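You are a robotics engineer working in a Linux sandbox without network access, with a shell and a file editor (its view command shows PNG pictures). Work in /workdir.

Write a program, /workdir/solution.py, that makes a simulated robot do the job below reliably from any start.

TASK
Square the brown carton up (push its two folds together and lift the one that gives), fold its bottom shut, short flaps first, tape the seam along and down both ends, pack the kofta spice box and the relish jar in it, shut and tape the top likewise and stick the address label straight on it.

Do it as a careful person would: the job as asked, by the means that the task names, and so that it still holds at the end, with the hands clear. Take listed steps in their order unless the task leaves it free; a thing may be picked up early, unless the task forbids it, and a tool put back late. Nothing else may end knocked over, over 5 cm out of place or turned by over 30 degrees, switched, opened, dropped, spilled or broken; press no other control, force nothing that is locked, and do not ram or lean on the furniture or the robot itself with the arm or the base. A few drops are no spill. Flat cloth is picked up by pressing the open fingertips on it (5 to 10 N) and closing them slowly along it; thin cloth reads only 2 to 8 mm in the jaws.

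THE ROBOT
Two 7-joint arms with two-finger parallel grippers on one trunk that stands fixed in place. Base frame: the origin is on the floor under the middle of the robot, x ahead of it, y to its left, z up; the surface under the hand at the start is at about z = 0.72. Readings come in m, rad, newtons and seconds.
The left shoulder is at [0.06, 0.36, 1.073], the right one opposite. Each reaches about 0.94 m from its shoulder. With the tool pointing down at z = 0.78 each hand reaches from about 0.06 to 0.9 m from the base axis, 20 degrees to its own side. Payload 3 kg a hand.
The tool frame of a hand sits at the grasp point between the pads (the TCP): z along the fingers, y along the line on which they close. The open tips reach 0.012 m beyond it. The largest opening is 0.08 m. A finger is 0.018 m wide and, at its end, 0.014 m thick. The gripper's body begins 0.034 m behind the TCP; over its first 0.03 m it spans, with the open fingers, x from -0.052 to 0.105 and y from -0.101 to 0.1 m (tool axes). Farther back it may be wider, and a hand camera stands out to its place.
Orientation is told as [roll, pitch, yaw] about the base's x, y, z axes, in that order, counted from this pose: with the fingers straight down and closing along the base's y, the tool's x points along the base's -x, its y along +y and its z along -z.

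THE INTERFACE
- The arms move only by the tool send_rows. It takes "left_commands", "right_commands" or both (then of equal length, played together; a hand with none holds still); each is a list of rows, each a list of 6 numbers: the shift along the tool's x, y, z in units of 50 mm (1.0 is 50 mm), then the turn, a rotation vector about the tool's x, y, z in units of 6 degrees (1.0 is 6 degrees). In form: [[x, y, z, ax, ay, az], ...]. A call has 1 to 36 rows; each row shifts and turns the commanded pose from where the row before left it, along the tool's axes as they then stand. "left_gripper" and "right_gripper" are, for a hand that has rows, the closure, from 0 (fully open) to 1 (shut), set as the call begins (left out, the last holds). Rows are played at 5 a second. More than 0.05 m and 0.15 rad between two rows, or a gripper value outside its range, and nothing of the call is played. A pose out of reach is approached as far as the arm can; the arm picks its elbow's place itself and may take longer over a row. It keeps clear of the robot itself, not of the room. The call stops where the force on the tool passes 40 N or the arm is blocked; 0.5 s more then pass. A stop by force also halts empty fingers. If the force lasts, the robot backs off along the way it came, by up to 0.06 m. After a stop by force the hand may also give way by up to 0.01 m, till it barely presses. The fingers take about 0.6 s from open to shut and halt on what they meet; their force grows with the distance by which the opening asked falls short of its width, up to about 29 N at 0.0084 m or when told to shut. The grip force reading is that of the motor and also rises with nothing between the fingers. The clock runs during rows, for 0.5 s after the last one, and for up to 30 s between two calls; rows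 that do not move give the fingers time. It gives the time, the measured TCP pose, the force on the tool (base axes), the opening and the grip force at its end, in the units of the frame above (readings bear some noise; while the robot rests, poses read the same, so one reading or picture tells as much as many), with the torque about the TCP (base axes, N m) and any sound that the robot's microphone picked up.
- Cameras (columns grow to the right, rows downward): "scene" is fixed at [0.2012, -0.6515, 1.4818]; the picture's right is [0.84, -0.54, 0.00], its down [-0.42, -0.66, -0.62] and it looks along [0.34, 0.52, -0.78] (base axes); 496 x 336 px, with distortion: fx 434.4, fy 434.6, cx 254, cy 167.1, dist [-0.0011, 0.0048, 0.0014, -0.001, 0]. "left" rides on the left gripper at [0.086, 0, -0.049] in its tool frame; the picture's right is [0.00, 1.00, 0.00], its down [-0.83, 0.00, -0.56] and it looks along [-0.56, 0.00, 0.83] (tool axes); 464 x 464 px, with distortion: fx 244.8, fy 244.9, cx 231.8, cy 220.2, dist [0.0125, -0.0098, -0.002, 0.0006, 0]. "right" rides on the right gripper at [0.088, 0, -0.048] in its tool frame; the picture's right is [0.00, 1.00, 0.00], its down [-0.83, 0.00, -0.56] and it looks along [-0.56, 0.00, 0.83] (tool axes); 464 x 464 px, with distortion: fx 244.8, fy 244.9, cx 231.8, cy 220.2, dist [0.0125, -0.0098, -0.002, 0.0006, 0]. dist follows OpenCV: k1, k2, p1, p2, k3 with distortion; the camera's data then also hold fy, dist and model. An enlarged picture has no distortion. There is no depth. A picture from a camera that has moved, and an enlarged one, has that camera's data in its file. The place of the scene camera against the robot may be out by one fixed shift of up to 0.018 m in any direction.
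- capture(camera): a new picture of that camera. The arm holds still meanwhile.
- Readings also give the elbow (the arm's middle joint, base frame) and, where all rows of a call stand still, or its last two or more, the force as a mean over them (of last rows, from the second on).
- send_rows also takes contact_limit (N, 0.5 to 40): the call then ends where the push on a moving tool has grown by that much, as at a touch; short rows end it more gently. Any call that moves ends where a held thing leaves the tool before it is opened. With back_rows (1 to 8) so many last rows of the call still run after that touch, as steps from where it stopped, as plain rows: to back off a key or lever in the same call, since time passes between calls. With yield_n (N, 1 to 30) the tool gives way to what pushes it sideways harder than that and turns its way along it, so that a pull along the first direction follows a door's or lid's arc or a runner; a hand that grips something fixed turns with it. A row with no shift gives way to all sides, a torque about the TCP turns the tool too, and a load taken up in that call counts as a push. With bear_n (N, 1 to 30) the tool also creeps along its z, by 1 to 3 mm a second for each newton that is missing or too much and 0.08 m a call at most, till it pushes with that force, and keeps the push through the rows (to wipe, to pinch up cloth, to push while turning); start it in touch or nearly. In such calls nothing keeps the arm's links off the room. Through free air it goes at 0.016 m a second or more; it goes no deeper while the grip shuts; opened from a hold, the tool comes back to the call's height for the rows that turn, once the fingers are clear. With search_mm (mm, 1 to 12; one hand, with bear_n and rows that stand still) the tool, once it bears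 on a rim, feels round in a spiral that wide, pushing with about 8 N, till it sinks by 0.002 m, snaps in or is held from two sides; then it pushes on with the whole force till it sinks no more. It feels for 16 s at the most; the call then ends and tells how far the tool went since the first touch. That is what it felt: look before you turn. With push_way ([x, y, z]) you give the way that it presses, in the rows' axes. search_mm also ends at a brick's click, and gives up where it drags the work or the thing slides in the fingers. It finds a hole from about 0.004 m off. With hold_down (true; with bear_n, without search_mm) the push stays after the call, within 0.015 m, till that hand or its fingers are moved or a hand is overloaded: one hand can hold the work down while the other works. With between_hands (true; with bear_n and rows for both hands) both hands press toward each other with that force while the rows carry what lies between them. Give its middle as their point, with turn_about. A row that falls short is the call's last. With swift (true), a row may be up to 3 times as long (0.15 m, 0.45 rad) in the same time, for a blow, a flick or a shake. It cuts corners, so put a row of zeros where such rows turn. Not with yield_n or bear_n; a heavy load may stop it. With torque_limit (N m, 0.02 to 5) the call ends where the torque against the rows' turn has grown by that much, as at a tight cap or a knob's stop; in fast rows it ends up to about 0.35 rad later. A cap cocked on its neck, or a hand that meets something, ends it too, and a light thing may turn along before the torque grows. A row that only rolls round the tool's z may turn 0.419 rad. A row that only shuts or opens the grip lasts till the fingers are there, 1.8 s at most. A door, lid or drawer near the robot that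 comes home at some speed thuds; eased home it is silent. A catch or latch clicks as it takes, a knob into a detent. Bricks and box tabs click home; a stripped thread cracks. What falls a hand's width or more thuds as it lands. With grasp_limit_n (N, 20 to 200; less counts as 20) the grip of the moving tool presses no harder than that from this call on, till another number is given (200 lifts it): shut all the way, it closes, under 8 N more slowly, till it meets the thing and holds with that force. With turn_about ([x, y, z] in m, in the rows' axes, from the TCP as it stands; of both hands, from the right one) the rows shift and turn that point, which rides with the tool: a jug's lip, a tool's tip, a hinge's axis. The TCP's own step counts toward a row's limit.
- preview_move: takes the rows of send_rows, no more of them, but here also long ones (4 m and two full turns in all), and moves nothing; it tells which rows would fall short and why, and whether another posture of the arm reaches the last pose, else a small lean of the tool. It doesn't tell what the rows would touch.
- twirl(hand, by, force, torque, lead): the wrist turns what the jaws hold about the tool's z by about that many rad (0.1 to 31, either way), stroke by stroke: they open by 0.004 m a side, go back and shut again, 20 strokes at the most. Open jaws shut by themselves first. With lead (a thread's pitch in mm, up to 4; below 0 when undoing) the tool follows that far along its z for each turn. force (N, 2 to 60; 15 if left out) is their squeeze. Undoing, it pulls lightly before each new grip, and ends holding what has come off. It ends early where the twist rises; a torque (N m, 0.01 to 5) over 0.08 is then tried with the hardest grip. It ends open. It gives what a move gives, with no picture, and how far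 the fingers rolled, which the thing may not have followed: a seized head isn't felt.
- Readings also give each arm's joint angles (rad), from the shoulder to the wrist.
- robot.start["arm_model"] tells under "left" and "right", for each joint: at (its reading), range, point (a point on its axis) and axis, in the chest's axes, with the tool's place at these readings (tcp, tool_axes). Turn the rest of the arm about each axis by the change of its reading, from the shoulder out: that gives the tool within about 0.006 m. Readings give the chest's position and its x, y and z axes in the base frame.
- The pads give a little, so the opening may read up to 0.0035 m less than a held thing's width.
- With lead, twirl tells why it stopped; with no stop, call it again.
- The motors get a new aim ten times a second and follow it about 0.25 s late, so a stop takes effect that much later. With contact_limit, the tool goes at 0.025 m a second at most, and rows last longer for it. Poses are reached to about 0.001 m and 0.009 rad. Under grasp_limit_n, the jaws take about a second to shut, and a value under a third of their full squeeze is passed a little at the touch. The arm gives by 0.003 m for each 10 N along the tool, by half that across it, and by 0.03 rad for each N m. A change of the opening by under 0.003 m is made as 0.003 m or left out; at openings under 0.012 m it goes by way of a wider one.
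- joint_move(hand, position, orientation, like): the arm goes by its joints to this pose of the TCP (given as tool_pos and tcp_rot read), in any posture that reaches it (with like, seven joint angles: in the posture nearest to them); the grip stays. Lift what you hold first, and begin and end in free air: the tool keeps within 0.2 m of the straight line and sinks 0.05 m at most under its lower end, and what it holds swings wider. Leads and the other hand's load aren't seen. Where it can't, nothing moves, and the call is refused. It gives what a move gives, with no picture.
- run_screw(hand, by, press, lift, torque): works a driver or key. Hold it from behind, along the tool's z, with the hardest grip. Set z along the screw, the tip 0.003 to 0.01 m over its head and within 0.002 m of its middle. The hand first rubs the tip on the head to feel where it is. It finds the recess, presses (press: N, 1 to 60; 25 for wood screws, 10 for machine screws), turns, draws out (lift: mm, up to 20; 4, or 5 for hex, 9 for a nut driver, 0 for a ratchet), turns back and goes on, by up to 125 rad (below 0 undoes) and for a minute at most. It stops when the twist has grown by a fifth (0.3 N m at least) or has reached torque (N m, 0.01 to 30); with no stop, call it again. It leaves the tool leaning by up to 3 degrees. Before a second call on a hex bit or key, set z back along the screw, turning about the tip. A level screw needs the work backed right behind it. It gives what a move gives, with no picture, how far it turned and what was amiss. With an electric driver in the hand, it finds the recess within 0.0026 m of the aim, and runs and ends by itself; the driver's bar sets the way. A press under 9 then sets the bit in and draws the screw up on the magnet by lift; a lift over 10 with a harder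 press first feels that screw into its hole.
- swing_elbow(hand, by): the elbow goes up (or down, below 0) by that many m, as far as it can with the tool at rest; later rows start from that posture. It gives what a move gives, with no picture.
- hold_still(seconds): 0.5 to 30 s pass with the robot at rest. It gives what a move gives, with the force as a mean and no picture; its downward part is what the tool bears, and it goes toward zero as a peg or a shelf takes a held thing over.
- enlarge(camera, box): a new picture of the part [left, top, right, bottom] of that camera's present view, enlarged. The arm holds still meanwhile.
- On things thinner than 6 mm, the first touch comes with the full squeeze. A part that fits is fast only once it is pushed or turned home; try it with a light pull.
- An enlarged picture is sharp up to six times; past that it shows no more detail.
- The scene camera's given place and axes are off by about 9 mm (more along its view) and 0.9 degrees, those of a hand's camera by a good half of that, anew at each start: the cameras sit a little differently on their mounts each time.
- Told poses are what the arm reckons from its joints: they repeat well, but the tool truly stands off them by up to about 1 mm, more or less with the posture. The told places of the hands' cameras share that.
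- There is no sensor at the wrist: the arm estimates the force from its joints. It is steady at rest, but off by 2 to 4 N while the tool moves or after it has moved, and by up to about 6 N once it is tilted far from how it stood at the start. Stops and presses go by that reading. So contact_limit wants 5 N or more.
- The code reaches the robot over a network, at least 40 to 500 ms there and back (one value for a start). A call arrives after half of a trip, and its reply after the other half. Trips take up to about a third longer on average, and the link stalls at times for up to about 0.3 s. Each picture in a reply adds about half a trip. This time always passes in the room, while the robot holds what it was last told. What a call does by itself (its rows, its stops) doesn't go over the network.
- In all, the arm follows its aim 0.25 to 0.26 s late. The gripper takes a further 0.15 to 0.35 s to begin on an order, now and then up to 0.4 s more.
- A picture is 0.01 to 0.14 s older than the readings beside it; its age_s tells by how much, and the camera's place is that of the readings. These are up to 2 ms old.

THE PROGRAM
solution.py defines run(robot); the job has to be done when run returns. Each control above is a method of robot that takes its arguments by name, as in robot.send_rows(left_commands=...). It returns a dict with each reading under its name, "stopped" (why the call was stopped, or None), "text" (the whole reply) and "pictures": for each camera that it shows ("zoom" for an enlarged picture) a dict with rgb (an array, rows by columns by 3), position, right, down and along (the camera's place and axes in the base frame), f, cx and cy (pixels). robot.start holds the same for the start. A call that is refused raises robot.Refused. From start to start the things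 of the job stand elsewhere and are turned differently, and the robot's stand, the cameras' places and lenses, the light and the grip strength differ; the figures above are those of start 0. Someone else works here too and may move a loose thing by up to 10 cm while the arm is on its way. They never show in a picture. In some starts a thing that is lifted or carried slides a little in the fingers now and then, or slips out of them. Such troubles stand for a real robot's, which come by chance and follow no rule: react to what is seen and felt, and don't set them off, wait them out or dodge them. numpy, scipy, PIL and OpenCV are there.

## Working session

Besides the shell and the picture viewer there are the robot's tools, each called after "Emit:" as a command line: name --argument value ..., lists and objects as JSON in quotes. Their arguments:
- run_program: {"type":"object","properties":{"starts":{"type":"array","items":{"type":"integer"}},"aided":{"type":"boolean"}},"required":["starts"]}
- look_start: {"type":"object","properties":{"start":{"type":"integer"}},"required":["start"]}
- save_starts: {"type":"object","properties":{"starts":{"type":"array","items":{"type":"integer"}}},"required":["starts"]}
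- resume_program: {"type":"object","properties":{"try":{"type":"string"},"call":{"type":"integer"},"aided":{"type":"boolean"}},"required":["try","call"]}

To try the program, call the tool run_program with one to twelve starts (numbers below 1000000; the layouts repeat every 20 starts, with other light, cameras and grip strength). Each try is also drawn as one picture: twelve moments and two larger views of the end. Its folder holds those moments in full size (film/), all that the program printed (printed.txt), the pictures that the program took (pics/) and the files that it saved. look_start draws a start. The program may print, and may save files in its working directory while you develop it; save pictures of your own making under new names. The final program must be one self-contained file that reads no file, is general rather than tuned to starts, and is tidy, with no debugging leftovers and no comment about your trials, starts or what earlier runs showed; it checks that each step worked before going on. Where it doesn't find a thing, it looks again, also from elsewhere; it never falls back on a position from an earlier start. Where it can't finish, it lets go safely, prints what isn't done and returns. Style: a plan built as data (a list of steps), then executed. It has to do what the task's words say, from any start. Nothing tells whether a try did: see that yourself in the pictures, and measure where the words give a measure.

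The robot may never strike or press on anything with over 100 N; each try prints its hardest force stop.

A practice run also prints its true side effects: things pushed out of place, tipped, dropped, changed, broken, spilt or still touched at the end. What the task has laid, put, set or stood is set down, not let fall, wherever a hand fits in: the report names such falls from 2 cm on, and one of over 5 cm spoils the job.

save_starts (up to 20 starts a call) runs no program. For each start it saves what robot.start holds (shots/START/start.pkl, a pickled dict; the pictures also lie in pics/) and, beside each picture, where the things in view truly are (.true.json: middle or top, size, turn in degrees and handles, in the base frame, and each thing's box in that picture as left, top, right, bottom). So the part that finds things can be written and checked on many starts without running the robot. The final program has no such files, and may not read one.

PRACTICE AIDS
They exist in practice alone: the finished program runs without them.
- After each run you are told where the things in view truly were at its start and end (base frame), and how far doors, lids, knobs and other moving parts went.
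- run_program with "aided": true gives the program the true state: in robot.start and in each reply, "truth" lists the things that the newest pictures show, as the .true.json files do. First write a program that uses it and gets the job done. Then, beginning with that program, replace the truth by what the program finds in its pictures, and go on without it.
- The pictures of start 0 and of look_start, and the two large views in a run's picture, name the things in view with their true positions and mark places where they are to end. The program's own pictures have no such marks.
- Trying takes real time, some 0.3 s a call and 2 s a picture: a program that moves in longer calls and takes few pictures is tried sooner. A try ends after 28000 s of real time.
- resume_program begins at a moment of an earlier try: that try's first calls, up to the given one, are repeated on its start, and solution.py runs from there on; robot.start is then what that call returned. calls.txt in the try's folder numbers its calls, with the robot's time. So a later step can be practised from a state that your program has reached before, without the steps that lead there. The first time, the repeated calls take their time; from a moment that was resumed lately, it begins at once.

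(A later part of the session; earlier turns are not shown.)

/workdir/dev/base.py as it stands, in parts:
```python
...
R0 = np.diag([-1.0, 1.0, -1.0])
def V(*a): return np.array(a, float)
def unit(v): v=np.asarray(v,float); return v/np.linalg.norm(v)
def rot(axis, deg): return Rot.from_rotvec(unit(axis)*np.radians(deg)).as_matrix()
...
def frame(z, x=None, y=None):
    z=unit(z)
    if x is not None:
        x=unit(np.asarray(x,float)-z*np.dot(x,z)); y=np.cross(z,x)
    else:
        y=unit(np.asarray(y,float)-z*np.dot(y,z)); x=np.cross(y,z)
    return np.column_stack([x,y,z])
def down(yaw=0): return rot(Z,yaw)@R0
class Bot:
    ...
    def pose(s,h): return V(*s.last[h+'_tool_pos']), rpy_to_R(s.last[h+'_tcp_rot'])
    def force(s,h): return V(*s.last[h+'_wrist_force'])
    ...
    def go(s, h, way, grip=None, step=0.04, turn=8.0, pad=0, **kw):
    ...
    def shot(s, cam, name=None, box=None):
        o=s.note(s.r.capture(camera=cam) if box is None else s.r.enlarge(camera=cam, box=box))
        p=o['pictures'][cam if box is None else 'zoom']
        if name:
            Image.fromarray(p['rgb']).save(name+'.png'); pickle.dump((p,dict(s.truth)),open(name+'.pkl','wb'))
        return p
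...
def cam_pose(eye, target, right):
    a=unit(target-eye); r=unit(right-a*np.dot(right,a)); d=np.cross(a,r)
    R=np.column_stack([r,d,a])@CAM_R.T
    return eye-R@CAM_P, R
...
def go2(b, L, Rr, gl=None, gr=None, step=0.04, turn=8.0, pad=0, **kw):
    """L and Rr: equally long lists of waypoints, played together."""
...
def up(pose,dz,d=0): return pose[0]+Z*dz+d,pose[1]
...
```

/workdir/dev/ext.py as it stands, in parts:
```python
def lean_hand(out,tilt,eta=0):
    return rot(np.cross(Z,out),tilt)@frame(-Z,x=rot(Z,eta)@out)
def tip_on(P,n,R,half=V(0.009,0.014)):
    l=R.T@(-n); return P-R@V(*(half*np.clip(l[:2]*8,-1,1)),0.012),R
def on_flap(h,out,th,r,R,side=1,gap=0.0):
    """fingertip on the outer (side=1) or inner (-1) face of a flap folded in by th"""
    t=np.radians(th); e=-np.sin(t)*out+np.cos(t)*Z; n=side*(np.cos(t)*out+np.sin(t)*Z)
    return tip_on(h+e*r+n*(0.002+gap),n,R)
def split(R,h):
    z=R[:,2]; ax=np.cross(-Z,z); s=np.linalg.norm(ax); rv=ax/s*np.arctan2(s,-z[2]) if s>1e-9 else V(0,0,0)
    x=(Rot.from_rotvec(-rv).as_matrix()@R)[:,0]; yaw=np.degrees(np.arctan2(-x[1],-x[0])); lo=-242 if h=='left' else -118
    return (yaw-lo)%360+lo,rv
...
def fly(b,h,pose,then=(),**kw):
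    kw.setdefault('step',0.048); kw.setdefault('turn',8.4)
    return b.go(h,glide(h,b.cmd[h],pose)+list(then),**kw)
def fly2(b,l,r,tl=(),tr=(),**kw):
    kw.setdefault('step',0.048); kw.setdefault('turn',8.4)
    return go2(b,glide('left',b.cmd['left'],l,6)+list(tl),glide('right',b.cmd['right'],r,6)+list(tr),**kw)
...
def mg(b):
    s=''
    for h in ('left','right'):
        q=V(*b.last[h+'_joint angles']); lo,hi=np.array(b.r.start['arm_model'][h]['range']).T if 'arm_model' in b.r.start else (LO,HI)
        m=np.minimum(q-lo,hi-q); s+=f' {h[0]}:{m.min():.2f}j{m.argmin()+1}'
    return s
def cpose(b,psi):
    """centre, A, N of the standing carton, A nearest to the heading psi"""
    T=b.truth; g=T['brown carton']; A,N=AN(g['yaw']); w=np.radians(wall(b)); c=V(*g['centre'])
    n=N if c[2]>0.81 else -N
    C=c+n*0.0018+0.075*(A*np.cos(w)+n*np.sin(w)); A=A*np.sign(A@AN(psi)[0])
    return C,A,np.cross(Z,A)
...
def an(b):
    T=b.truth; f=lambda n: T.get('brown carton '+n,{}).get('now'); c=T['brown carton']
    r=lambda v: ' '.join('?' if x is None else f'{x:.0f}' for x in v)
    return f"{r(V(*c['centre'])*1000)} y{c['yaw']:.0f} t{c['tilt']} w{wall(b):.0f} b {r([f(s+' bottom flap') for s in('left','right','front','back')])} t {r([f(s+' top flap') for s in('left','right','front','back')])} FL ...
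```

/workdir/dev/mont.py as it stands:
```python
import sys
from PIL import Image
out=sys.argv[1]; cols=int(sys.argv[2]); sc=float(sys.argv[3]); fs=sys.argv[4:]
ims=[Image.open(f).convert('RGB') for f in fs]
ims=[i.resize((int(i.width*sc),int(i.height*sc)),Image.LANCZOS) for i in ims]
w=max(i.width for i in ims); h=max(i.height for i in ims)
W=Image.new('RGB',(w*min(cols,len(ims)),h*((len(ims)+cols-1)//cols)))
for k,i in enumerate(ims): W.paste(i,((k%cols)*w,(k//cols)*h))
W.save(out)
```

View /tmp/m.png

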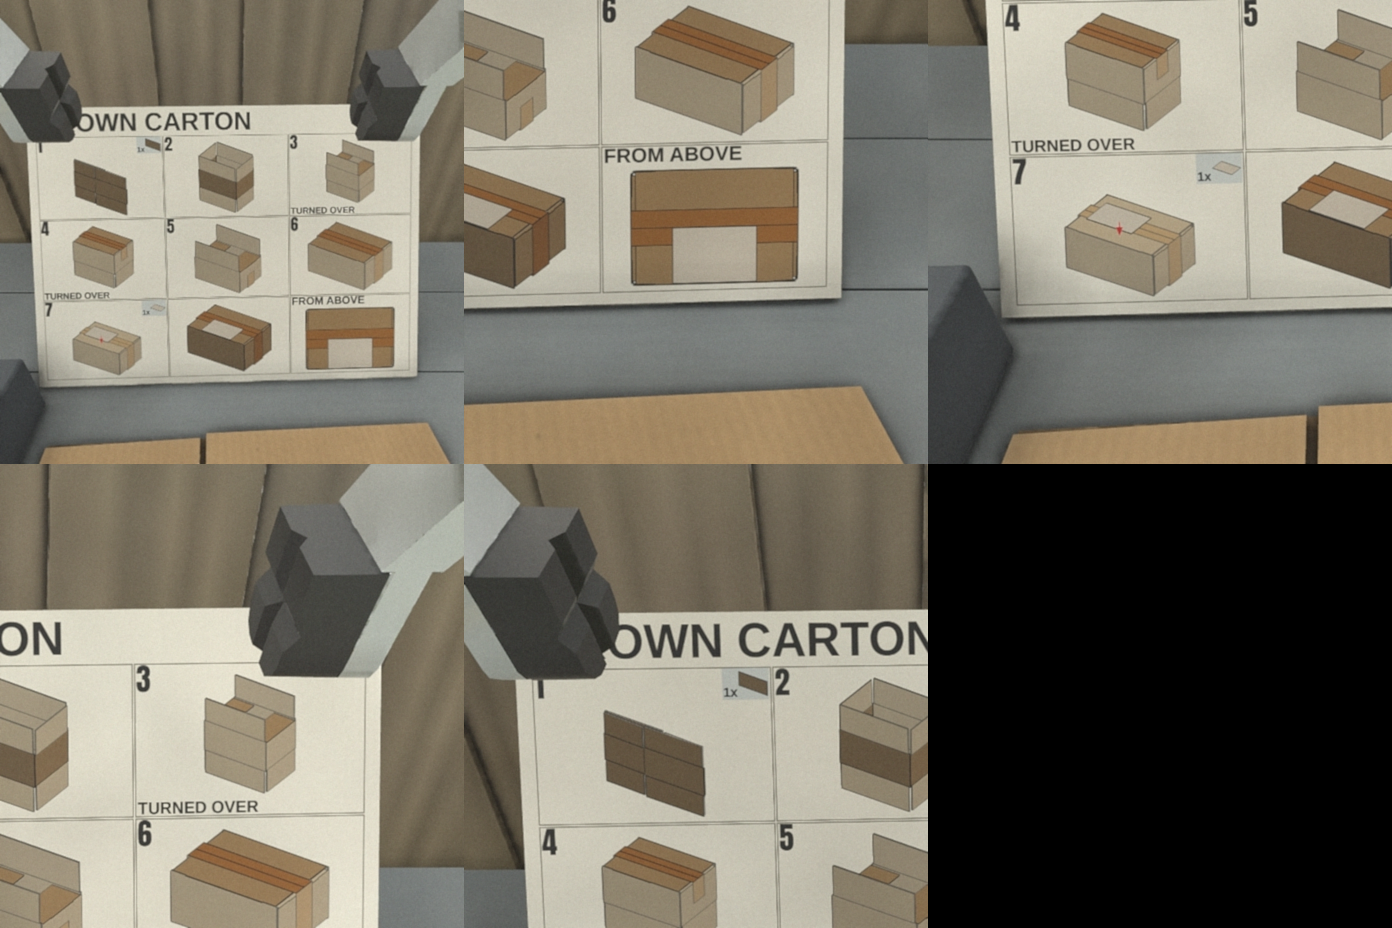

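```bash
cd /workdir/dev; cat > e42.py <<'EOF'
def lab(b,tag):
    t=b.truth['address label']; print(tag,t['centre'],t['yaw'],t['tilt'],t['foot_top_z'],'F',b.force('left'),'w',b.last['left_width'],[l for l in b.last['text'].split('\n') if 'heard' in l])
def pitched(d,p): p=np.radians(p); return frame(d*np.cos(p)-Z*np.sin(p),x=np.cross(Z,d))
def run(robot):
    b=Bot(robot); b.shot('scene'); b.shot('left'); b.shot('right')
    C,A,N=cpose(b,0); print(C,A)
    t=b.truth['address label']; c=V(*t['centre']); d=rot(Z,t['yaw'])@Y
    R=pitched(d,40); tip=c-d*(0.057-0.017); p=tip-R[:,2]*0.012
    fly(b,'left',(p+Z*0.2-d*0.04,R),[(p-d*0.04,R)],grip=0.55,pad=1); b.shot('left','a0'); lab(b,'pre')
    b.go('right',[(V(0.5,-0.3,1.1),down(90)),cam_pose(V(0.6,-0.12,1.02),V(0.6,0.08,0.82),-X)]); 
    b.go('left',(p,R),step=0.015,pad=1); b.shot('left','a1'); lab(b,'in')
    b.go('left',(p,R),grip=1,pad=4); b.shot('left','a2'); b.shot('right','a3'); lab(b,'shut')
    for k,(dd,dz) in enumerate(((0.005,0.01),(0.015,0.03),(0.03,0.06),(0.05,0.12))):
        b.go('left',(p-d*dd+Z*dz,R),step=0.008,pad=2); b.shot('right',f'b{k}'); lab(b,dz)
    b.shot('left','b4'); print(b.pose('left'),mg(b))
EOF
cat base.py ext.py e42.py > ../solution.py
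```

```text
(no output)
```

Emit:
resume_program --try "054_start21" --call 195 --aided true

```text
start 21: the program ran to its end; ended at 349 s after 20 calls; force stops 0; side effects: kit label is still touched; picture: runs/063_start21/film.png
truly, at the start (base frame, m): brown carton middle [0.55, -0.175, 0.722], turned -90.0 degrees; kofta spice box middle [0.508, 0.16, 0.74], turned 68.0 degrees; brown carton inside top [0.505, -0.175, 0.798], turned -90.0 degrees; relish jar middle [0.414, 0.169, 0.752], turned 52.0 degrees; address label middle [0.645, 0.08, 0.795], turned -90.0 degrees; brown carton back bottom flap middle [0.461, -0.325, 0.731], turned to 0.0 degrees (shut 90.0, open 0.0); brown carton back wall middle [0.55, -0.325, 0.731], turned to 178.0 degrees (shut 90.0, open 0.0); label feeder middle [0.671, 0.08, 0.757], turned -90.0 degrees; brown carton front bottom flap middle [0.461, -0.175, 0.722], turned to 0.0 degrees (shut 90.0, open 0.0); brown carton left bottom flap middle [0.465, -0.14, 0.728], turned to 0.0 degrees (shut 90.0, open 0.0); brown carton left wall middle [0.55, -0.14, 0.728], turned to 2.0 degrees (shut 90.0, open 0.0); brown carton back top flap middle [0.639, -0.325, 0.731], turned to 0.0 degrees (shut 90.0, open 0.0); brown carton front top flap middle [0.639, -0.175, 0.722], turned to 0.0 degrees (shut 90.0, open 0.0); brown carton left top flap middle [0.635, -0.14, 0.728], turned to 0.0 degrees (shut 90.0, open 0.0); red tape gun middle [0.514, -0.606, 0.749], turned 10.0 degrees
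truly, at the end (base frame, m): brown carton middle [0.599, -0.231, 0.846], turned 4.0 degrees; kofta spice box middle [0.508, 0.16, 0.74], turned 68.0 degrees; brown carton inside top [0.594, -0.155, 0.891], turned 4.0 degrees; relish jar middle [0.414, 0.169, 0.752], turned 52.0 degrees; address label middle [0.583, 0.08, 0.879], turned -90.0 degrees; brown carton back bottom flap middle [0.598, -0.116, 0.897], turned to 89.9 degrees (shut 90.0, open 0.0); brown carton back wall middle [0.596, -0.078, 0.846], turned to 92.6 degrees (shut 90.0, open 0.0); brown carton right bottom flap middle [0.671, -0.148, 0.893], turned to 89.7 degrees (shut 90.0, open 0.0); brown carton left bottom flap middle [0.524, -0.161, 0.893], turned to 89.7 degrees (shut 90.0, open 0.0); brown carton front bottom flap middle [0.597, -0.193, 0.897], turned to 89.9 degrees (shut 90.0, open 0.0); label feeder middle [0.671, 0.08, 0.757], turned -90.0 degrees; brown carton right wall middle [0.709, -0.147, 0.846], turned to 87.4 degrees (shut 90.0, open 0.0); brown carton left wall middle [0.486, -0.161, 0.846], turned to 87.4 degrees (shut 90.0, open 0.0); brown carton back top flap middle [0.596, -0.078, 0.758], turned to 0.6 degrees (shut 90.0, open 0.0); brown carton left top flap middle [0.486, -0.161, 0.762], turned to 0.0 degrees (shut 90.0, open 0.0); brown carton front top flap middle [0.599, -0.231, 0.758], turned to 0.3 degrees (shut 90.0, open 0.0)
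truly, parts that move: brown carton back bottom flap turns from 90 (shut) to 0 (open) degrees: 0 at the start, 0 to 89.9 on the way, 89.9 at the end; brown carton back wall turns from 90 (shut) to 0 (open) degrees: 178 at the start, 92.6 to 178 on the way, 92.6 at the end; brown carton front bottom flap turns from 90 (shut) to 0 (open) degrees: 0 at the start, 0 to 89.9 on the way, 89.9 at the end; brown carton left bottom flap turns from 90 (shut) to 0 (open) degrees: 0 at the start, 0 to 89.7 on the way, 89.7 at the end; brown carton left wall turns from 90 (shut) to 0 (open) degrees: 2 at the start, 2 to 87.4 on the way, 87.4 at the end; brown carton back top flap turns from 90 (shut) to 0 (open) degrees: 0 at the start, 0 to 0.6 on the way, 0.6 at the end; brown carton front top flap turns from 90 (shut) to 0 (open) degrees: 0 at the start, 0 to 0.3 on the way, 0.3 at the end; brown carton left top flap turns from 90 (shut) to 0 (open) degrees: 0 at the start, 0 to 0 on the way, 0 at the end
[ 0.597  -0.1542  0.846 ] [0.9976 0.0698 0.    ]
pre [0.645, 0.08, 0.795] -90.0 0 [0.794, 0.796] F [-0.1  0.1 -0.2] w 0.0362 []
in [0.645, 0.08, 0.795] -90.0 0 [0.794, 0.796] F [ 0.2 -0.1  0.5] w 0.0362 []
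shut [0.647, 0.079, 0.8] -90.0 0 [0.795, 0.806] F [-6.2  1.6 10.5] w 0.0051 []
0.01 [0.649, 0.079, 0.805] -90.0 0 [0.795, 0.816] F [11.7 -3.6  3.7] w 0.0016 []
0.03 [0.632, 0.08, 0.814] -90.0 18 [0.795, 0.832] F [0.4 1.4 0.6] w 0.0003 []
0.06 [0.612, 0.08, 0.829] -90.0 38 [0.795, 0.863] F [-0.8  0.1  1.3] w 0.0003 []
0.12 [0.583, 0.08, 0.879] -90.0 51 [0.837, 0.922] F [ 0.8 -0.4  0.6] w 0.0003 []
(array([0.5449, 0.0798, 0.9225]), array([[ 0.0022,  0.6471,  0.7624],
       [ 1.    , -0.0045,  0.0009],
       [ 0.004 ,  0.7624, -0.6471]]))  l:0.70j4 r:1.12j4
```

```bash
cd /workdir; python3 dev/mont.py /tmp/m.png 5 0.75 runs/063_start21/{a0,a1,a2,b4,a3,b0,b1,b2,b3}.png; tail -3 runs/063_start21/calls.txt | cut -c1-150
```

```text
213 347.7 s send_rows
214 348.0 s capture
215 348.5 s capture
```

View /tmp/m.png

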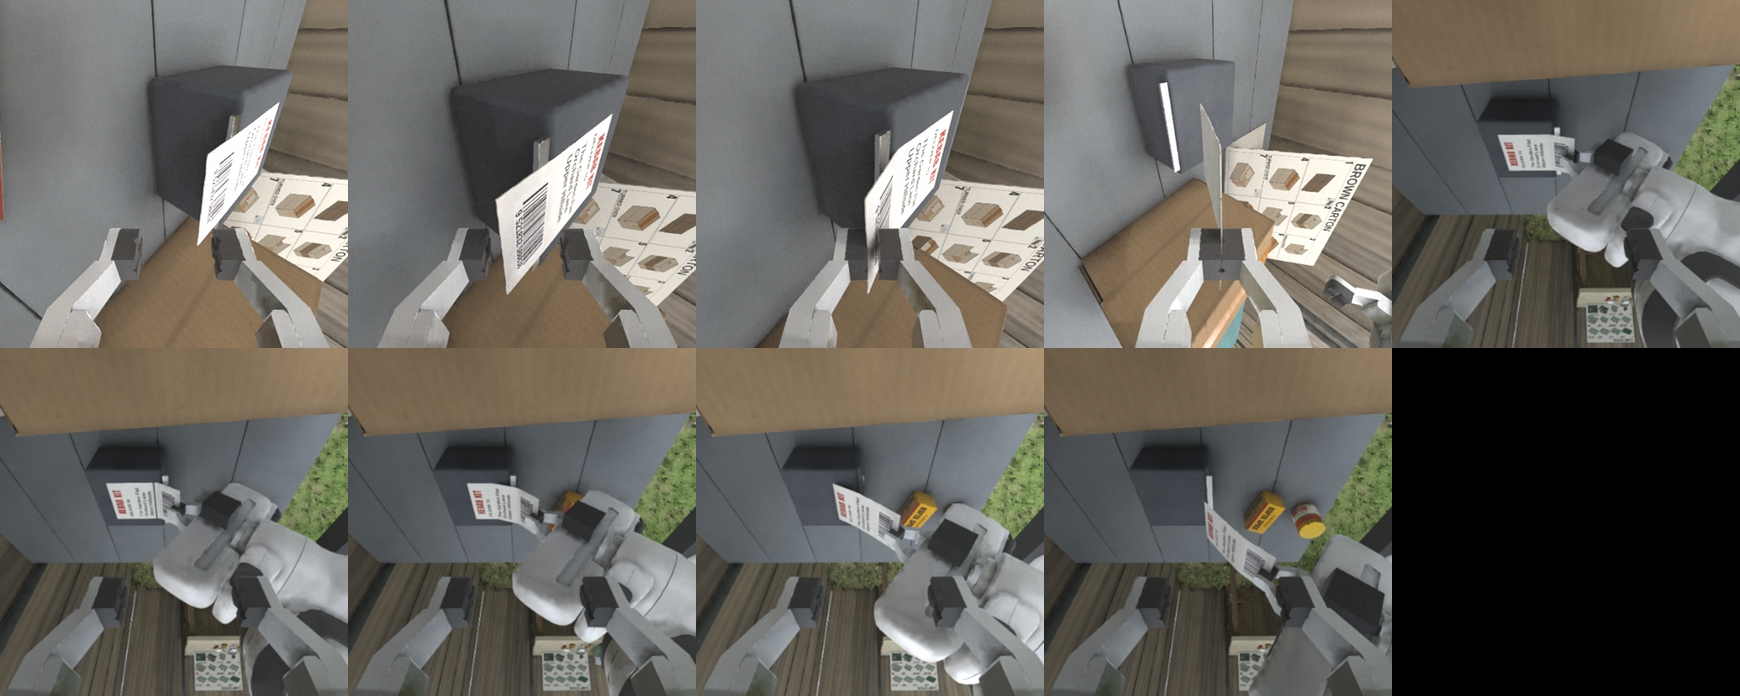

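```bash
cd /workdir/dev; cat > e43.py <<'EOF'
def lab(b,tag):
    t=b.truth['address label']; print(tag,t['centre'],t['yaw'],t['tilt'],t['foot_top_z'],'F',b.force('left'),b.force('right'),'w',b.last['left_width'],[l for l in b.last['text'].split('\n') if 'heard' in l],b.truth['brown carton']['centre'])
def pitched(d,p): p=np.radians(p); return frame(d*np.cos(p)-Z*np.sin(p),x=np.cross(Z,d))
def run(robot):
    b=Bot(robot); b.shot('scene'); b.shot('left'); b.shot('right')
    C,A,N=cpose(b,0); C[2]=0.899; L=C+N*0.036
    def H(a,z,p): R=pitched(A,p); return L+A*a+Z*z-R[:,2]*0.012,R
    def P(a,lat,z,tilt=25): R=lean_hand(A,tilt); return tip_on(L+A*a+N*lat+Z*z,Z,R,V(0.009,0))
    fly(b,'right',P(0.1,-0.05,0.15),grip=1)
    b.go('left',[up(b.cmd['left'],0.1),H(-0.02,0.1,30)],pad=2); b.shot('left'); b.shot('right','c0'); lab(b,'over')
    for k,(a,z,p) in enumerate(((-0.02,0.07,30),(-0.02,0.06,30),(-0.03,0.045,38),(-0.034,0.03,45),(-0.036,0.019,50))):
        b.go('left',H(a,z,p),step=0.008,turn=4,pad=2); b.shot('left',f'd{k}'); lab(b,z)
    b.go('right',[P(0.05,0,0.03),P(0.045,0,0.008)],pad=1)
    b.go('right',P(0.045,0,-0.002),step=0.004,pad=2); lab(b,'press')
    b.go('right',P(0.025,0,-0.002),step=0.008,pad=2); lab(b,'press')
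    b.go('left',H(-0.036,0.019,50),grip=0.9,pad=3); b.shot('left','e0'); lab(b,'open')
    b.go('left',H(-0.05,0.025,50),step=0.004,pad=2); b.shot('left','e1'); lab(b,'back')
    b.go('left',H(-0.08,0.04,50),step=0.008,pad=2); b.shot('left','e2'); lab(b,'back')
    b.go('left',[H(-0.12,0.1,60),(L+V(-0.1,0.25,0.2),down(-75))]); 
    b.go('right',P(-0.055,0,-0.002),step=0.015,pad=1); lab(b,'wipe')
    b.go('right',[P(-0.05,0,0.05),P(0,-0.1,0.15)]); b.shot('right','e3'); lab(b,'free'); print(L,mg(b))
EOF
cat base.py ext.py e43.py > ../solution.py
```

```text
(no output)
```

Emit:
resume_program --try "063_start21" --call 215 --aided true

```text
start 21: the program ran to its end; ended at 385 s after 27 calls; force stops 0; side effects: kit label is still touched; picture: runs/064_start21/film.png
truly, at the start (base frame, m): brown carton middle [0.55, -0.175, 0.722], turned -90.0 degrees; kofta spice box middle [0.508, 0.16, 0.74], turned 68.0 degrees; brown carton inside top [0.505, -0.175, 0.798], turned -90.0 degrees; relish jar middle [0.414, 0.169, 0.752], turned 52.0 degrees; address label middle [0.645, 0.08, 0.795], turned -90.0 degrees; brown carton back bottom flap middle [0.461, -0.325, 0.731], turned to 0.0 degrees (shut 90.0, open 0.0); brown carton back wall middle [0.55, -0.325, 0.731], turned to 178.0 degrees (shut 90.0, open 0.0); label feeder middle [0.671, 0.08, 0.757], turned -90.0 degrees; brown carton front bottom flap middle [0.461, -0.175, 0.722], turned to 0.0 degrees (shut 90.0, open 0.0); brown carton left bottom flap middle [0.465, -0.14, 0.728], turned to 0.0 degrees (shut 90.0, open 0.0); brown carton left wall middle [0.55, -0.14, 0.728], turned to 2.0 degrees (shut 90.0, open 0.0); brown carton back top flap middle [0.639, -0.325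, 0.731], turned to 0.0 degrees (shut 90.0, open 0.0); brown carton front top flap middle [0.639, -0.175, 0.722], turned to 0.0 degrees (shut 90.0, open 0.0); brown carton left top flap middle [0.635, -0.14, 0.728], turned to 0.0 degrees (shut 90.0, open 0.0); red tape gun middle [0.514, -0.606, 0.749], turned 10.0 degrees
truly, at the end (base frame, m): brown carton middle [0.595, -0.231, 0.846], turned 4.0 degrees; brown carton inside top [0.59, -0.155, 0.891], turned 4.0 degrees; relish jar middle [0.414, 0.169, 0.752], turned 52.0 degrees; address label middle [0.594, -0.118, 0.9], turned -86.0 degrees; brown carton back bottom flap middle [0.594, -0.116, 0.897], turned to 90.0 degrees (shut 90.0, open 0.0); brown carton right bottom flap middle [0.666, -0.148, 0.893], turned to 89.7 degrees (shut 90.0, open 0.0); brown carton back wall middle [0.591, -0.078, 0.846], turned to 92.6 degrees (shut 90.0, open 0.0); brown carton front bottom flap middle [0.592, -0.193, 0.897], turned to 89.9 degrees (shut 90.0, open 0.0); brown carton left bottom flap middle [0.519, -0.161, 0.893], turned to 89.7 degrees (shut 90.0, open 0.0); brown carton right wall middle [0.705, -0.147, 0.846], turned to 87.4 degrees (shut 90.0, open 0.0); brown carton left wall middle [0.481, -0.161, 0.846], turned to 87.4 degrees (shut 90.0, open 0.0); brown carton back top flap middle [0.591, -0.078, 0.758], turned to 0.5 degrees (shut 90.0, open 0.0); brown carton front top flap middle [0.595, -0.231, 0.758], turned to 0.4 degrees (shut 90.0, open 0.0); brown carton left top flap middle [0.481, -0.161, 0.762], turned to 0.0 degrees (shut 90.0, open 0.0); label feeder middle [0.671, 0.08, 0.757], turned -90.0 degrees; leaflet middle [0.899, -0.25, 0.853], turned -90.0 degrees
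truly, parts that move: brown carton back bottom flap turns from 90 (shut) to 0 (open) degrees: 0 at the start, 0 to 90 on the way, 90 at the end; brown carton back wall turns from 90 (shut) to 0 (open) degrees: 178 at the start, 92.6 to 178 on the way, 92.6 at the end; brown carton front bottom flap turns from 90 (shut) to 0 (open) degrees: 0 at the start, 0 to 89.9 on the way, 89.9 at the end; brown carton left bottom flap turns from 90 (shut) to 0 (open) degrees: 0 at the start, 0 to 89.7 on the way, 89.7 at the end; brown carton left wall turns from 90 (shut) to 0 (open) degrees: 2 at the start, 2 to 87.4 on the way, 87.4 at the end; brown carton back top flap turns from 90 (shut) to 0 (open) degrees: 0 at the start, 0 to 0.9 on the way, 0.5 at the end; brown carton front top flap turns from 90 (shut) to 0 (open) degrees: 0 at the start, 0 to 0.4 on the way, 0.4 at the end; brown carton left top flap turns from 90 (shut) to 0 (open) degrees: 0 at the start, 0 to 0 on the way, 0 at the end
over [0.609, -0.117, 0.969] -86.0 43 [0.933, 1.006] F [ 2.3 -0.1  0.5] [-1.3  1.9 -3. ] w 0.0003 [] [0.599, -0.231, 0.846]
0.07 [0.609, -0.117, 0.94] -86.0 43 [0.903, 0.976] F [1.2 1.8 1.8] [-1.   1.7 -3. ] w 0.0003 [] [0.599, -0.231, 0.846]
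0.06 [0.612, -0.116, 0.932] -86.0 38 [0.899, 0.966] F [0.1 1.8 1.7] [-1.1  2.  -3.1] w 0.0003 [] [0.599, -0.231, 0.846]
0.045 [0.607, -0.117, 0.926] -86.0 28 [0.899, 0.953] F [ 0.9  0.1 -0.2] [-1.   1.9 -3.2] w 0.0003 [] [0.599, -0.231, 0.846]
0.03 [0.604, -0.117, 0.918] -86.0 14 [0.899, 0.938] F [2.  0.3 1.2] [-1.   1.7 -3.2] w 0.0003 [] [0.599, -0.23, 0.846]
0.019 [0.602, -0.117, 0.914] -86.0 0 [0.899, 0.928] F [ 0.4 -0.3  2.2] [-0.8  1.6 -3.5] w 0.0003 [] [0.597, -0.231, 0.846]
press [0.602, -0.117, 0.914] -86.0 0 [0.899, 0.928] F [0.5 0.2 2.3] [-4.  -1.5  8.5] w 0.0003 [] [0.597, -0.231, 0.846]
press [0.601, -0.118, 0.914] -86.0 0 [0.899, 0.929] F [-2.6  0.1  2.8] [4.9 0.6 5.2] w 0.0003 [] [0.595, -0.231, 0.846]
open [0.599, -0.118, 0.912] -86.0 0 [0.899, 0.926] F [ 0.3 -0.1  0. ] [3.7 0.4 5.8] w 0.0086 [] [0.595, -0.231, 0.846]
back [0.594, -0.118, 0.9] -86.0 0 [0.899, 0.9] F [-0.3 -1.3 -0.7] [3.5 0.4 5.9] w 0.0086 [] [0.595, -0.231, 0.846]
back [0.594, -0.118, 0.9] -86.0 0 [0.899, 0.9] F [ 1.3 -0.3  0.4] [3.3 0.2 6.1] w 0.0086 [] [0.595, -0.231, 0.846]
  NOTE left hand out of reach, approached as far as the arm can: row 4 (row 4: the arm would meet the other arm; short by 0.03 m and 0.052 rad)
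```

```bash
cd /workdir/dev
cat >> ext.py <<'EOF'
def glide(h,a,c,n=None):
    (y0,r0),(y1,r1)=split(a[1],h),split(c[1],h); n=n or int(abs(y1-y0)//25)+1
    r0=rot(Z,-y0)@r0; r1=rot(Z,-y1)@r1
    return [(a[0]+(c[0]-a[0])*t,rot(Z,y0+(y1-y0)*t)@Rot.from_rotvec(r0+(r1-r0)*t).as_matrix()@R0) for t in np.arange(1,n+1)/n]
def shift(b,c,R,d,Q):
    fly(b,'left',(c+Z*0.25,R),[(c+Z*0.04,R)],grip=0); b.go('left',(c,R),step=0.02,pad=1); b.go('left',(c,R),grip=1,pad=3)
    b.go('left',(c+Z*0.08,R)); fly(b,'left',(d+Z*0.08,Q),[(d+Z*0.01,Q)]); b.go('left',(d,Q),step=0.005,pad=1); b.go('left',(d,Q),grip=0,pad=2); b.go('left',(d+Z*0.25,Q)); b.shot('left')
EOF
cat > e44.py <<'EOF'
def run(robot):
    b=Bot(robot); b.shot('scene'); b.shot('left'); b.shot('right')
    C,A,N=cpose(b,25)
    shift(b,V(0.414,0.169,0.775),down(-90),V(0.44,0.29,0.775),down(-90))
    shift(b,V(0.508,0.16,0.755),down(-112),V(0.47,0.11,0.755),down(-180))
    fly(b,'left',(V(0.3,0.68,1.1),down(0)))
    for name,h,o,z,lat,g,op in (('kofta spice box','right',-N,0.753,0.03,34,0.1),('relish jar','right',N,0.772,0.0425,37,0.0)):
        t=b.truth[name]; c=V(*t['centre']); c[2]=z; box='box' in name
        x=rot(Z,t['yaw'])@X if box else V(0.8,0.6,0)
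        x=unit(x*np.sign(x@X)); R=lean_hand(x,-g); off=0.005 if box else 0
        c=c+x*off
        fly(b,h,(c+Z*0.25,R),[(c+Z*0.06,R)],grip=op); b.shot(h,'p'+name[0]); b.go(h,(c,R),step=0.015,pad=1); print(mg(b))
        b.go(h,(c,R),grip=1,pad=3,grasp_limit_n=25); print(name,b.last[h+'_width'],b.last[h+'_finger_force'],b.force(h))
        b.go(h,(c+Z*0.2,R),step=0.03,pad=2); b.shot(h,'q'+name[0]); print('held',b.force(h),b.truth[name]['centre'],mg(b))
        R=lean_hand(o,-g); p=V(C[0],C[1],z+0.0075)+o*(lat+off)
        fly(b,h,(p+Z*0.2-o*0.006,R),[(p+Z*0.06-o*0.006,R)],pad=1); b.shot(h,'r'+name[0]); print('over',an(b),mg(b))
        b.go(h,[(p+Z*0.004-o*0.006,R),(p+Z*0.003,R),(p,R)],step=0.01,pad=2); print('in',an(b),mg(b))
        b.go(h,(p,R),grip=0.2 if box else 0.1,pad=2); b.go(h,(p+Z*0.22,R),step=0.03); b.shot(h,'t'+name[0]); print('out',an(b),b.truth[name]['centre'],cpose(b,25)[0])
EOF
cat base.py ext.py e44.py > ../solution.py
```

```text
(no output)
```

Emit:
resume_program --try "058_start21" --call 227 --aided true

```text
start 21: the program ran to its end; ended at 465 s after 47 calls; force stops 1, the hardest at 40 N; side effects: none; picture: runs/065_start21/film.png
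truly, at the start (base frame, m): brown carton middle [0.55, -0.175, 0.722], turned -90.0 degrees; kofta spice box middle [0.508, 0.16, 0.74], turned 68.0 degrees; brown carton inside top [0.505, -0.175, 0.798], turned -90.0 degrees; relish jar middle [0.414, 0.169, 0.752], turned 52.0 degrees; address label middle [0.645, 0.08, 0.795], turned -90.0 degrees; brown carton back bottom flap middle [0.461, -0.325, 0.731], turned to 0.0 degrees (shut 90.0, open 0.0); brown carton back wall middle [0.55, -0.325, 0.731], turned to 178.0 degrees (shut 90.0, open 0.0); label feeder middle [0.671, 0.08, 0.757], turned -90.0 degrees; brown carton front bottom flap middle [0.461, -0.175, 0.722], turned to 0.0 degrees (shut 90.0, open 0.0); brown carton left bottom flap middle [0.465, -0.14, 0.728], turned to 0.0 degrees (shut 90.0, open 0.0); brown carton left wall middle [0.55, -0.14, 0.728], turned to 2.0 degrees (shut 90.0, open 0.0); brown carton back top flap middle [0.639, -0.325, 0.731], turned to 0.0 degrees (shut 90.0, open 0.0); brown carton front top flap middle [0.639, -0.175, 0.722], turned to 0.0 degrees (shut 90.0, open 0.0); brown carton left top flap middle [0.635, -0.14, 0.728], turned to 0.0 degrees (shut 90.0, open 0.0); red tape gun middle [0.514, -0.606, 0.749], turned 10.0 degrees
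truly, at the end (base frame, m): brown carton middle [0.554, -0.25, 0.773], turned -156.0 degrees; kofta spice box middle [0.533, -0.211, 0.744], turned -66.0 degrees; brown carton inside top [0.523, -0.18, 0.728], turned -156.0 degrees; relish jar middle [0.502, -0.144, 0.755], turned 129.0 degrees; address label middle [0.645, 0.08, 0.795], turned -90.0 degrees; brown carton back top flap middle [0.474, -0.086, 0.848], turned to -49.8 degrees (shut 90.0, open 0.0); brown carton right top flap middle [0.418, -0.227, 0.857], turned to 0.1 degrees (shut 90.0, open 0.0); brown carton left top flap middle [0.622, -0.136, 0.857], turned to 0.0 degrees (shut 90.0, open 0.0); brown carton front top flap middle [0.566, -0.277, 0.848], turned to -50.4 degrees (shut 90.0, open 0.0); brown carton back wall middle [0.486, -0.113, 0.772], turned to 92.5 degrees (shut 90.0, open 0.0); brown carton right wall middle [0.418, -0.227, 0.773], turned to 87.5 degrees (shut 90.0, open 0.0); brown carton left wall middle [0.622, -0.136, 0.773], turned to 87.5 degrees (shut 90.0, open 0.0); brown carton back bottom flap middle [0.502, -0.148, 0.722], turned to 89.9 degrees (shut 90.0, open 0.0); brown carton right bottom flap middle [0.452, -0.21, 0.726], turned to 89.7 degrees (shut 90.0, open 0.0); brown carton left bottom flap middle [0.588, -0.153, 0.726], turned to 89.7 degrees (shut 90.0, open 0.0); brown carton front bottom flap middle [0.539, -0.216, 0.722], turned to 89.9 degrees (shut 90.0, open 0.0)
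truly, parts that move: brown carton back bottom flap turns from 90 (shut) to 0 (open) degrees: 0 at the start, 0 to 89.9 on the way, 89.9 at the end; brown carton back wall turns from 90 (shut) to 0 (open) degrees: 178 at the start, 92.5 to 178 on the way, 92.5 at the end; brown carton front bottom flap turns from 90 (shut) to 0 (open) degrees: 0 at the start, 0 to 89.9 on the way, 89.9 at the end; brown carton left bottom flap turns from 90 (shut) to 0 (open) degrees: 0 at the start, 0 to 89.7 on the way, 89.7 at the end; brown carton left wall turns from 90 (shut) to 0 (open) degrees: 2 at the start, 2 to 87.5 on the way, 87.5 at the end; brown carton back top flap turns from 90 (shut) to 0 (open) degrees: 0 at the start, -50 to 0 on the way, -49.8 at the end; brown carton front top flap turns from 90 (shut) to 0 (open) degrees: 0 at the start, -50.6 to 0 on the way, -50.4 at the end; brown carton left top flap turns from 90 (shut) to 0 (open) degrees: 0 at the start, 0 to 0 on the way, 0 at the end
  stopped left stopped in row 3 (left hand): the force on the tool passed its limit at 40 N (the readings are from after the 
 l:0.57j4 r:0.98j2
kofta spice box 0.0442 23.0 [ 0.9 -0.4  1.5]
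held [-0.6  0.2 -1.5] [0.472, 0.109, 0.94]  l:0.57j4 r:0.95j4
over 554 -250 773 y-156 t90 w88 b 90 90 90 90 t 0 0 -51 -50 FL -0 1 -2 FR -1 -2 -2  l:0.57j4 r:0.73j4
in 554 -250 773 y-156 t90 w88 b 90 90 90 90 t 0 0 -51 -50 FL -0 1 -1 FR 0 1 -2  l:0.57j4 r:0.79j4
out 554 -250 772 y-156 t90 w88 b 90 90 90 90 t 0 0 -51 -50 FL -0 1 -2 FR 1 -0 -1 [0.532, -0.209, 0.744] [ 0.5198 -0.1812  0.772 ]
 l:0.57j4 r:0.76j2
relish jar 0.0515 23.1 [ 0.7  0.1 -0.5]
held [-0.5 -0.1 -4.2] [0.441, 0.289, 0.952]  l:0.57j4 r:1.07j6
over 554 -250 772 y-156 t90 w88 b 90 90 90 90 t 0 0 -51 -50 FL 0 -1 -2 FR -1 1 -2  l:0.57j4 r:0.74j4
in 554 -251 772 y-156 t90 w88 b 90 90 90 90 t 0 0 -50 -50 FL -0 -1 -2 FR -0 1 -2  l:0.57j4 r:0.79j4
out 554 -250 773 y-156 t90 w88 b 90 90 90 90 t 0 0 -50 -50 FL -1 -1 -2 FR -1 1 -2 [0.502, -0.144, 0.755] [ 0.5198 -0.1812  0.773 ]
```

```bash
cd /workdir/dev
cat > e45.py <<'EOF'
def run(robot):
    b=Bot(robot); b.shot('scene'); b.shot('left'); b.shot('right')
    C,A,N=cpose(b,25); C[2]=0.818
    for o,eta in((A,180),(-A,0)):
        h=C+o*0.1115
        def E(th,tilt,over=0.0015):
            t=np.radians(th); R=lean_hand(o,tilt,eta); e=-np.sin(t)*o+np.cos(t)*Z
            return h+e*0.076+o*0.002+R[:,2]*(over-0.012),R
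        fly(b,'right',up(E(0,25,-0.008),0.06),[E(0,25,-0.008)],grip=1,pad=1)
        for ths in((0,),(6,12,20),(30,40,50,60)):
            b.go('right',[E(t,np.interp(t,[0,60],[25,30])) for t in ths],step=0.005,pad=2); print(ths[-1],an(b),mg(b))
        for ths in(((65,0.062,30),(75,0.05,28),(90,0.035,25)),((105,0.028,22),(117,0.025,22))):
            b.go('right',[on_flap(h,o,t,r,lean_hand(o,k,eta)) for t,r,k in ths],step=0.008,pad=2); print(ths[-1],an(b),mg(b))
        b.go('right',up(b.cmd['right'],0.12),step=0.03); print('off',an(b))
    C,A,N=cpose(b,25); C[2]=0.822
    def S(th,gap=0):
        t=np.radians(th); return [(C+o*(0.0768-0.076*np.sin(t)+0.002+0.009+gap)+Z*(0.076*np.cos(t)),lean_hand(o,0)) for o in(N,-N)]
    l,r=S(-55,0.012)
    fly2(b,up(l,0.1),up(r,0.1),[l],[r],gl=1,gr=1,pad=1); b.shot('left'); b.shot('right')
    for ths in((-50,-45),(-38,-30),(-20,-10),(0,),(5,)):
        ws=[S(t) for t in ths]; go2(b,[w[0] for w in ws],[w[1] for w in ws],step=0.006,pad=2); print(ths[-1],an(b),mg(b))
    ws=[S(t) for t in(-10,-25,-40)]; go2(b,[w[0] for w in ws]+[up(ws[-1][0],0.1)],[w[1] for w in ws]+[up(ws[-1][1],0.1)],step=0.02,pad=2); b.shot('left','a'); print('off',an(b))
EOF
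cat base.py ext.py e45.py > ../solution.py
```

```text
(no output)
```

Emit:
resume_program --try "065_start21" --call 274 --aided true

```text
start 21: the program ran to its end; ended at 519 s after 27 calls; force stops 1, the hardest at 40 N; side effects: none; picture: runs/066_start21/film.png
truly, at the start (base frame, m): brown carton middle [0.55, -0.175, 0.722], turned -90.0 degrees; kofta spice box middle [0.508, 0.16, 0.74], turned 68.0 degrees; brown carton inside top [0.505, -0.175, 0.798], turned -90.0 degrees; relish jar middle [0.414, 0.169, 0.752], turned 52.0 degrees; address label middle [0.645, 0.08, 0.795], turned -90.0 degrees; brown carton back bottom flap middle [0.461, -0.325, 0.731], turned to 0.0 degrees (shut 90.0, open 0.0); brown carton back wall middle [0.55, -0.325, 0.731], turned to 178.0 degrees (shut 90.0, open 0.0); label feeder middle [0.671, 0.08, 0.757], turned -90.0 degrees; brown carton front bottom flap middle [0.461, -0.175, 0.722], turned to 0.0 degrees (shut 90.0, open 0.0); brown carton left bottom flap middle [0.465, -0.14, 0.728], turned to 0.0 degrees (shut 90.0, open 0.0); brown carton left wall middle [0.55, -0.14, 0.728], turned to 2.0 degrees (shut 90.0, open 0.0); brown carton back top flap middle [0.639, -0.325, 0.731], turned to 0.0 degrees (shut 90.0, open 0.0); brown carton front top flap middle [0.639, -0.175, 0.722], turned to 0.0 degrees (shut 90.0, open 0.0); brown carton left top flap middle [0.635, -0.14, 0.728], turned to 0.0 degrees (shut 90.0, open 0.0); red tape gun middle [0.514, -0.606, 0.749], turned 10.0 degrees
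truly, at the end (base frame, m): brown carton middle [0.619, -0.218, 0.773], turned -155.0 degrees; kofta spice box middle [0.595, -0.18, 0.744], turned -65.0 degrees; relish jar middle [0.563, -0.114, 0.755], turned 130.0 degrees; address label middle [0.645, 0.08, 0.795], turned -90.0 degrees; brown carton front top flap middle [0.624, -0.229, 0.86], turned to -17.9 degrees (shut 90.0, open 0.0); brown carton back top flap middle [0.546, -0.075, 0.861], turned to -10.9 degrees (shut 90.0, open 0.0); brown carton left top flap middle [0.658, -0.117, 0.842], turned to 54.2 degrees (shut 90.0, open 0.0); brown carton right top flap middle [0.483, -0.196, 0.858], turned to 1.4 degrees (shut 90.0, open 0.0); brown carton back wall middle [0.549, -0.081, 0.772], turned to 92.5 degrees (shut 90.0, open 0.0); brown carton right wall middle [0.482, -0.197, 0.773], turned to 87.5 degrees (shut 90.0, open 0.0); brown carton back bottom flap middle [0.565, -0.116, 0.722], turned to 89.8 degrees (shut 90.0, open 0.0); label feeder middle [0.671, 0.08, 0.757], turned -90.0 degrees; brown carton left bottom flap middle [0.651, -0.12, 0.726], turned to 89.7 degrees (shut 90.0, open 0.0); brown carton right bottom flap middle [0.516, -0.179, 0.726], turned to 89.7 degrees (shut 90.0, open 0.0); leaflet middle [0.899, -0.25, 0.853], turned -90.0 degrees; red tape gun middle [0.516, -0.607, 0.749], turned 10.0 degrees
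truly, parts that move: brown carton back bottom flap turns from 90 (shut) to 0 (open) degrees: 0 at the start, 0 to 89.9 on the way, 89.8 at the end; brown carton back wall turns from 90 (shut) to 0 (open) degrees: 178 at the start, 92.5 to 178 on the way, 92.5 at the end; brown carton front bottom flap turns from 90 (shut) to 0 (open) degrees: 0 at the start, 0 to 89.9 on the way, 89.9 at the end; brown carton left bottom flap turns from 90 (shut) to 0 (open) degrees: 0 at the start, 0 to 89.7 on the way, 89.7 at the end; brown carton left wall turns from 90 (shut) to 0 (open) degrees: 2 at the start, 2 to 87.5 on the way, 87.5 at the end; brown carton back top flap turns from 90 (shut) to 0 (open) degrees: 0 at the start, -50 to 7.8 on the way, -10.9 at the end; brown carton front top flap turns from 90 (shut) to 0 (open) degrees: 0 at the start, -50.6 to 1 on the way, -17.9 at the end; brown carton left top flap turns from 90 (shut) to 0 (open) degrees: 0 at the start, 0 to 105.4 on the way, 54.2 at the end
0 554 -250 773 y-156 t90 w88 b 90 90 90 90 t 0 0 -50 -50 FL -1 -0 -1 FR 2 0 7  l:0.57j4 r:1.09j2
20 554 -250 773 y-156 t90 w88 b 90 90 90 90 t 20 0 -50 -50 FL -1 0 -1 FR 3 -1 7  l:0.57j4 r:1.14j2
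60 553 -250 773 y-156 t90 w88 b 90 90 90 90 t 62 0 -50 -50 FL -0 0 -1 FR 2 -0 4  l:0.57j4 r:1.16j2
(90, 0.035, 25) 567 -245 773 y-155 t90 w88 b 90 90 90 90 t 91 0 -50 -50 FL -0 -0 -1 FR -3 -0 3  l:0.57j4 r:1.11j2
(117, 0.025, 22) 577 -241 773 y-155 t90 w88 b 90 90 90 90 t 105 0 -50 -50 FL -0 -1 -1 FR -3 -0 2  l:0.57j4 r:1.09j2
off 577 -240 773 y-155 t90 w88 b 90 90 90 90 t 54 0 -50 -50 FL 0 -1 -1 FR -1 0 -2
0 577 -240 773 y-155 t90 w88 b 90 90 90 90 t 54 0 -50 -50 FL -1 0 -0 FR -0 1 -1  l:0.57j4 r:0.03j4
20 577 -240 773 y-155 t90 w88 b 90 90 90 90 t 54 9 -50 -50 FL -2 1 -1 FR -3 0 1  l:0.57j4 r:0.07j4
60 620 -220 773 y-155 t90 w88 b 90 90 90 90 t 54 5 -50 -50 FL -2 1 -0 FR -2 1 1  l:0.57j4 r:0.13j6
(90, 0.035, 25) 620 -220 773 y-155 t90 w88 b 90 90 90 90 t 54 1 -50 -50 FL -2 0 -0 FR -1 1 -2  l:0.57j4 r:0.13j6
(117, 0.025, 22) 620 -220 773 y-155 t90 w88 b 90 90 90 90 t 54 1 -50 -50 FL -1 1 -0 FR -0 -1 0  l:0.57j4 r:0.18j6
off 620 -220 773 y-155 t90 w88 b 90 90 90 90 t 54 1 -50 -50 FL 0 -0 -1 FR -1 0 -1
-45 620 -220 773 y-155 t90 w88 b 90 90 90 90 t 54 1 -48 -45 FL -1 0 0 FR 0 -0 -1  l:1.04j4 r:0.54j1
-30 620 -220 773 y-155 t90 w88 b 90 90 90 90 t 54 1 -32 -30 FL -0 2 -0 FR -1 -1 -3  l:1.10j4 r:0.55j1
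-10 620 -220 772 y-155 t90 w88 b 90 90 90 90 t 54 1 -11 -10 FL -1 1 -2 FR -1 -2 -0  l:1.10j2 r:0.53j1
0 620 -220 773 y-155 t90 w88 b 90 90 90 90 t 54 1 -2 0 FL -2 2 -0 FR -1 -4 -1  l:1.07j2 r:0.52j1
5 619 -218 773 y-155 t90 w88 b 90 90 90 90 t 54 1 1 8 FL -3 3 0 FR 1 -5 -1  l:1.06j2 r:0.52j1
off 619 -218 773 y-155 t90 w88 b 90 90 90 90 t 54 1 -18 -11 FL -1 2 -2 FR -1 0 -2
```

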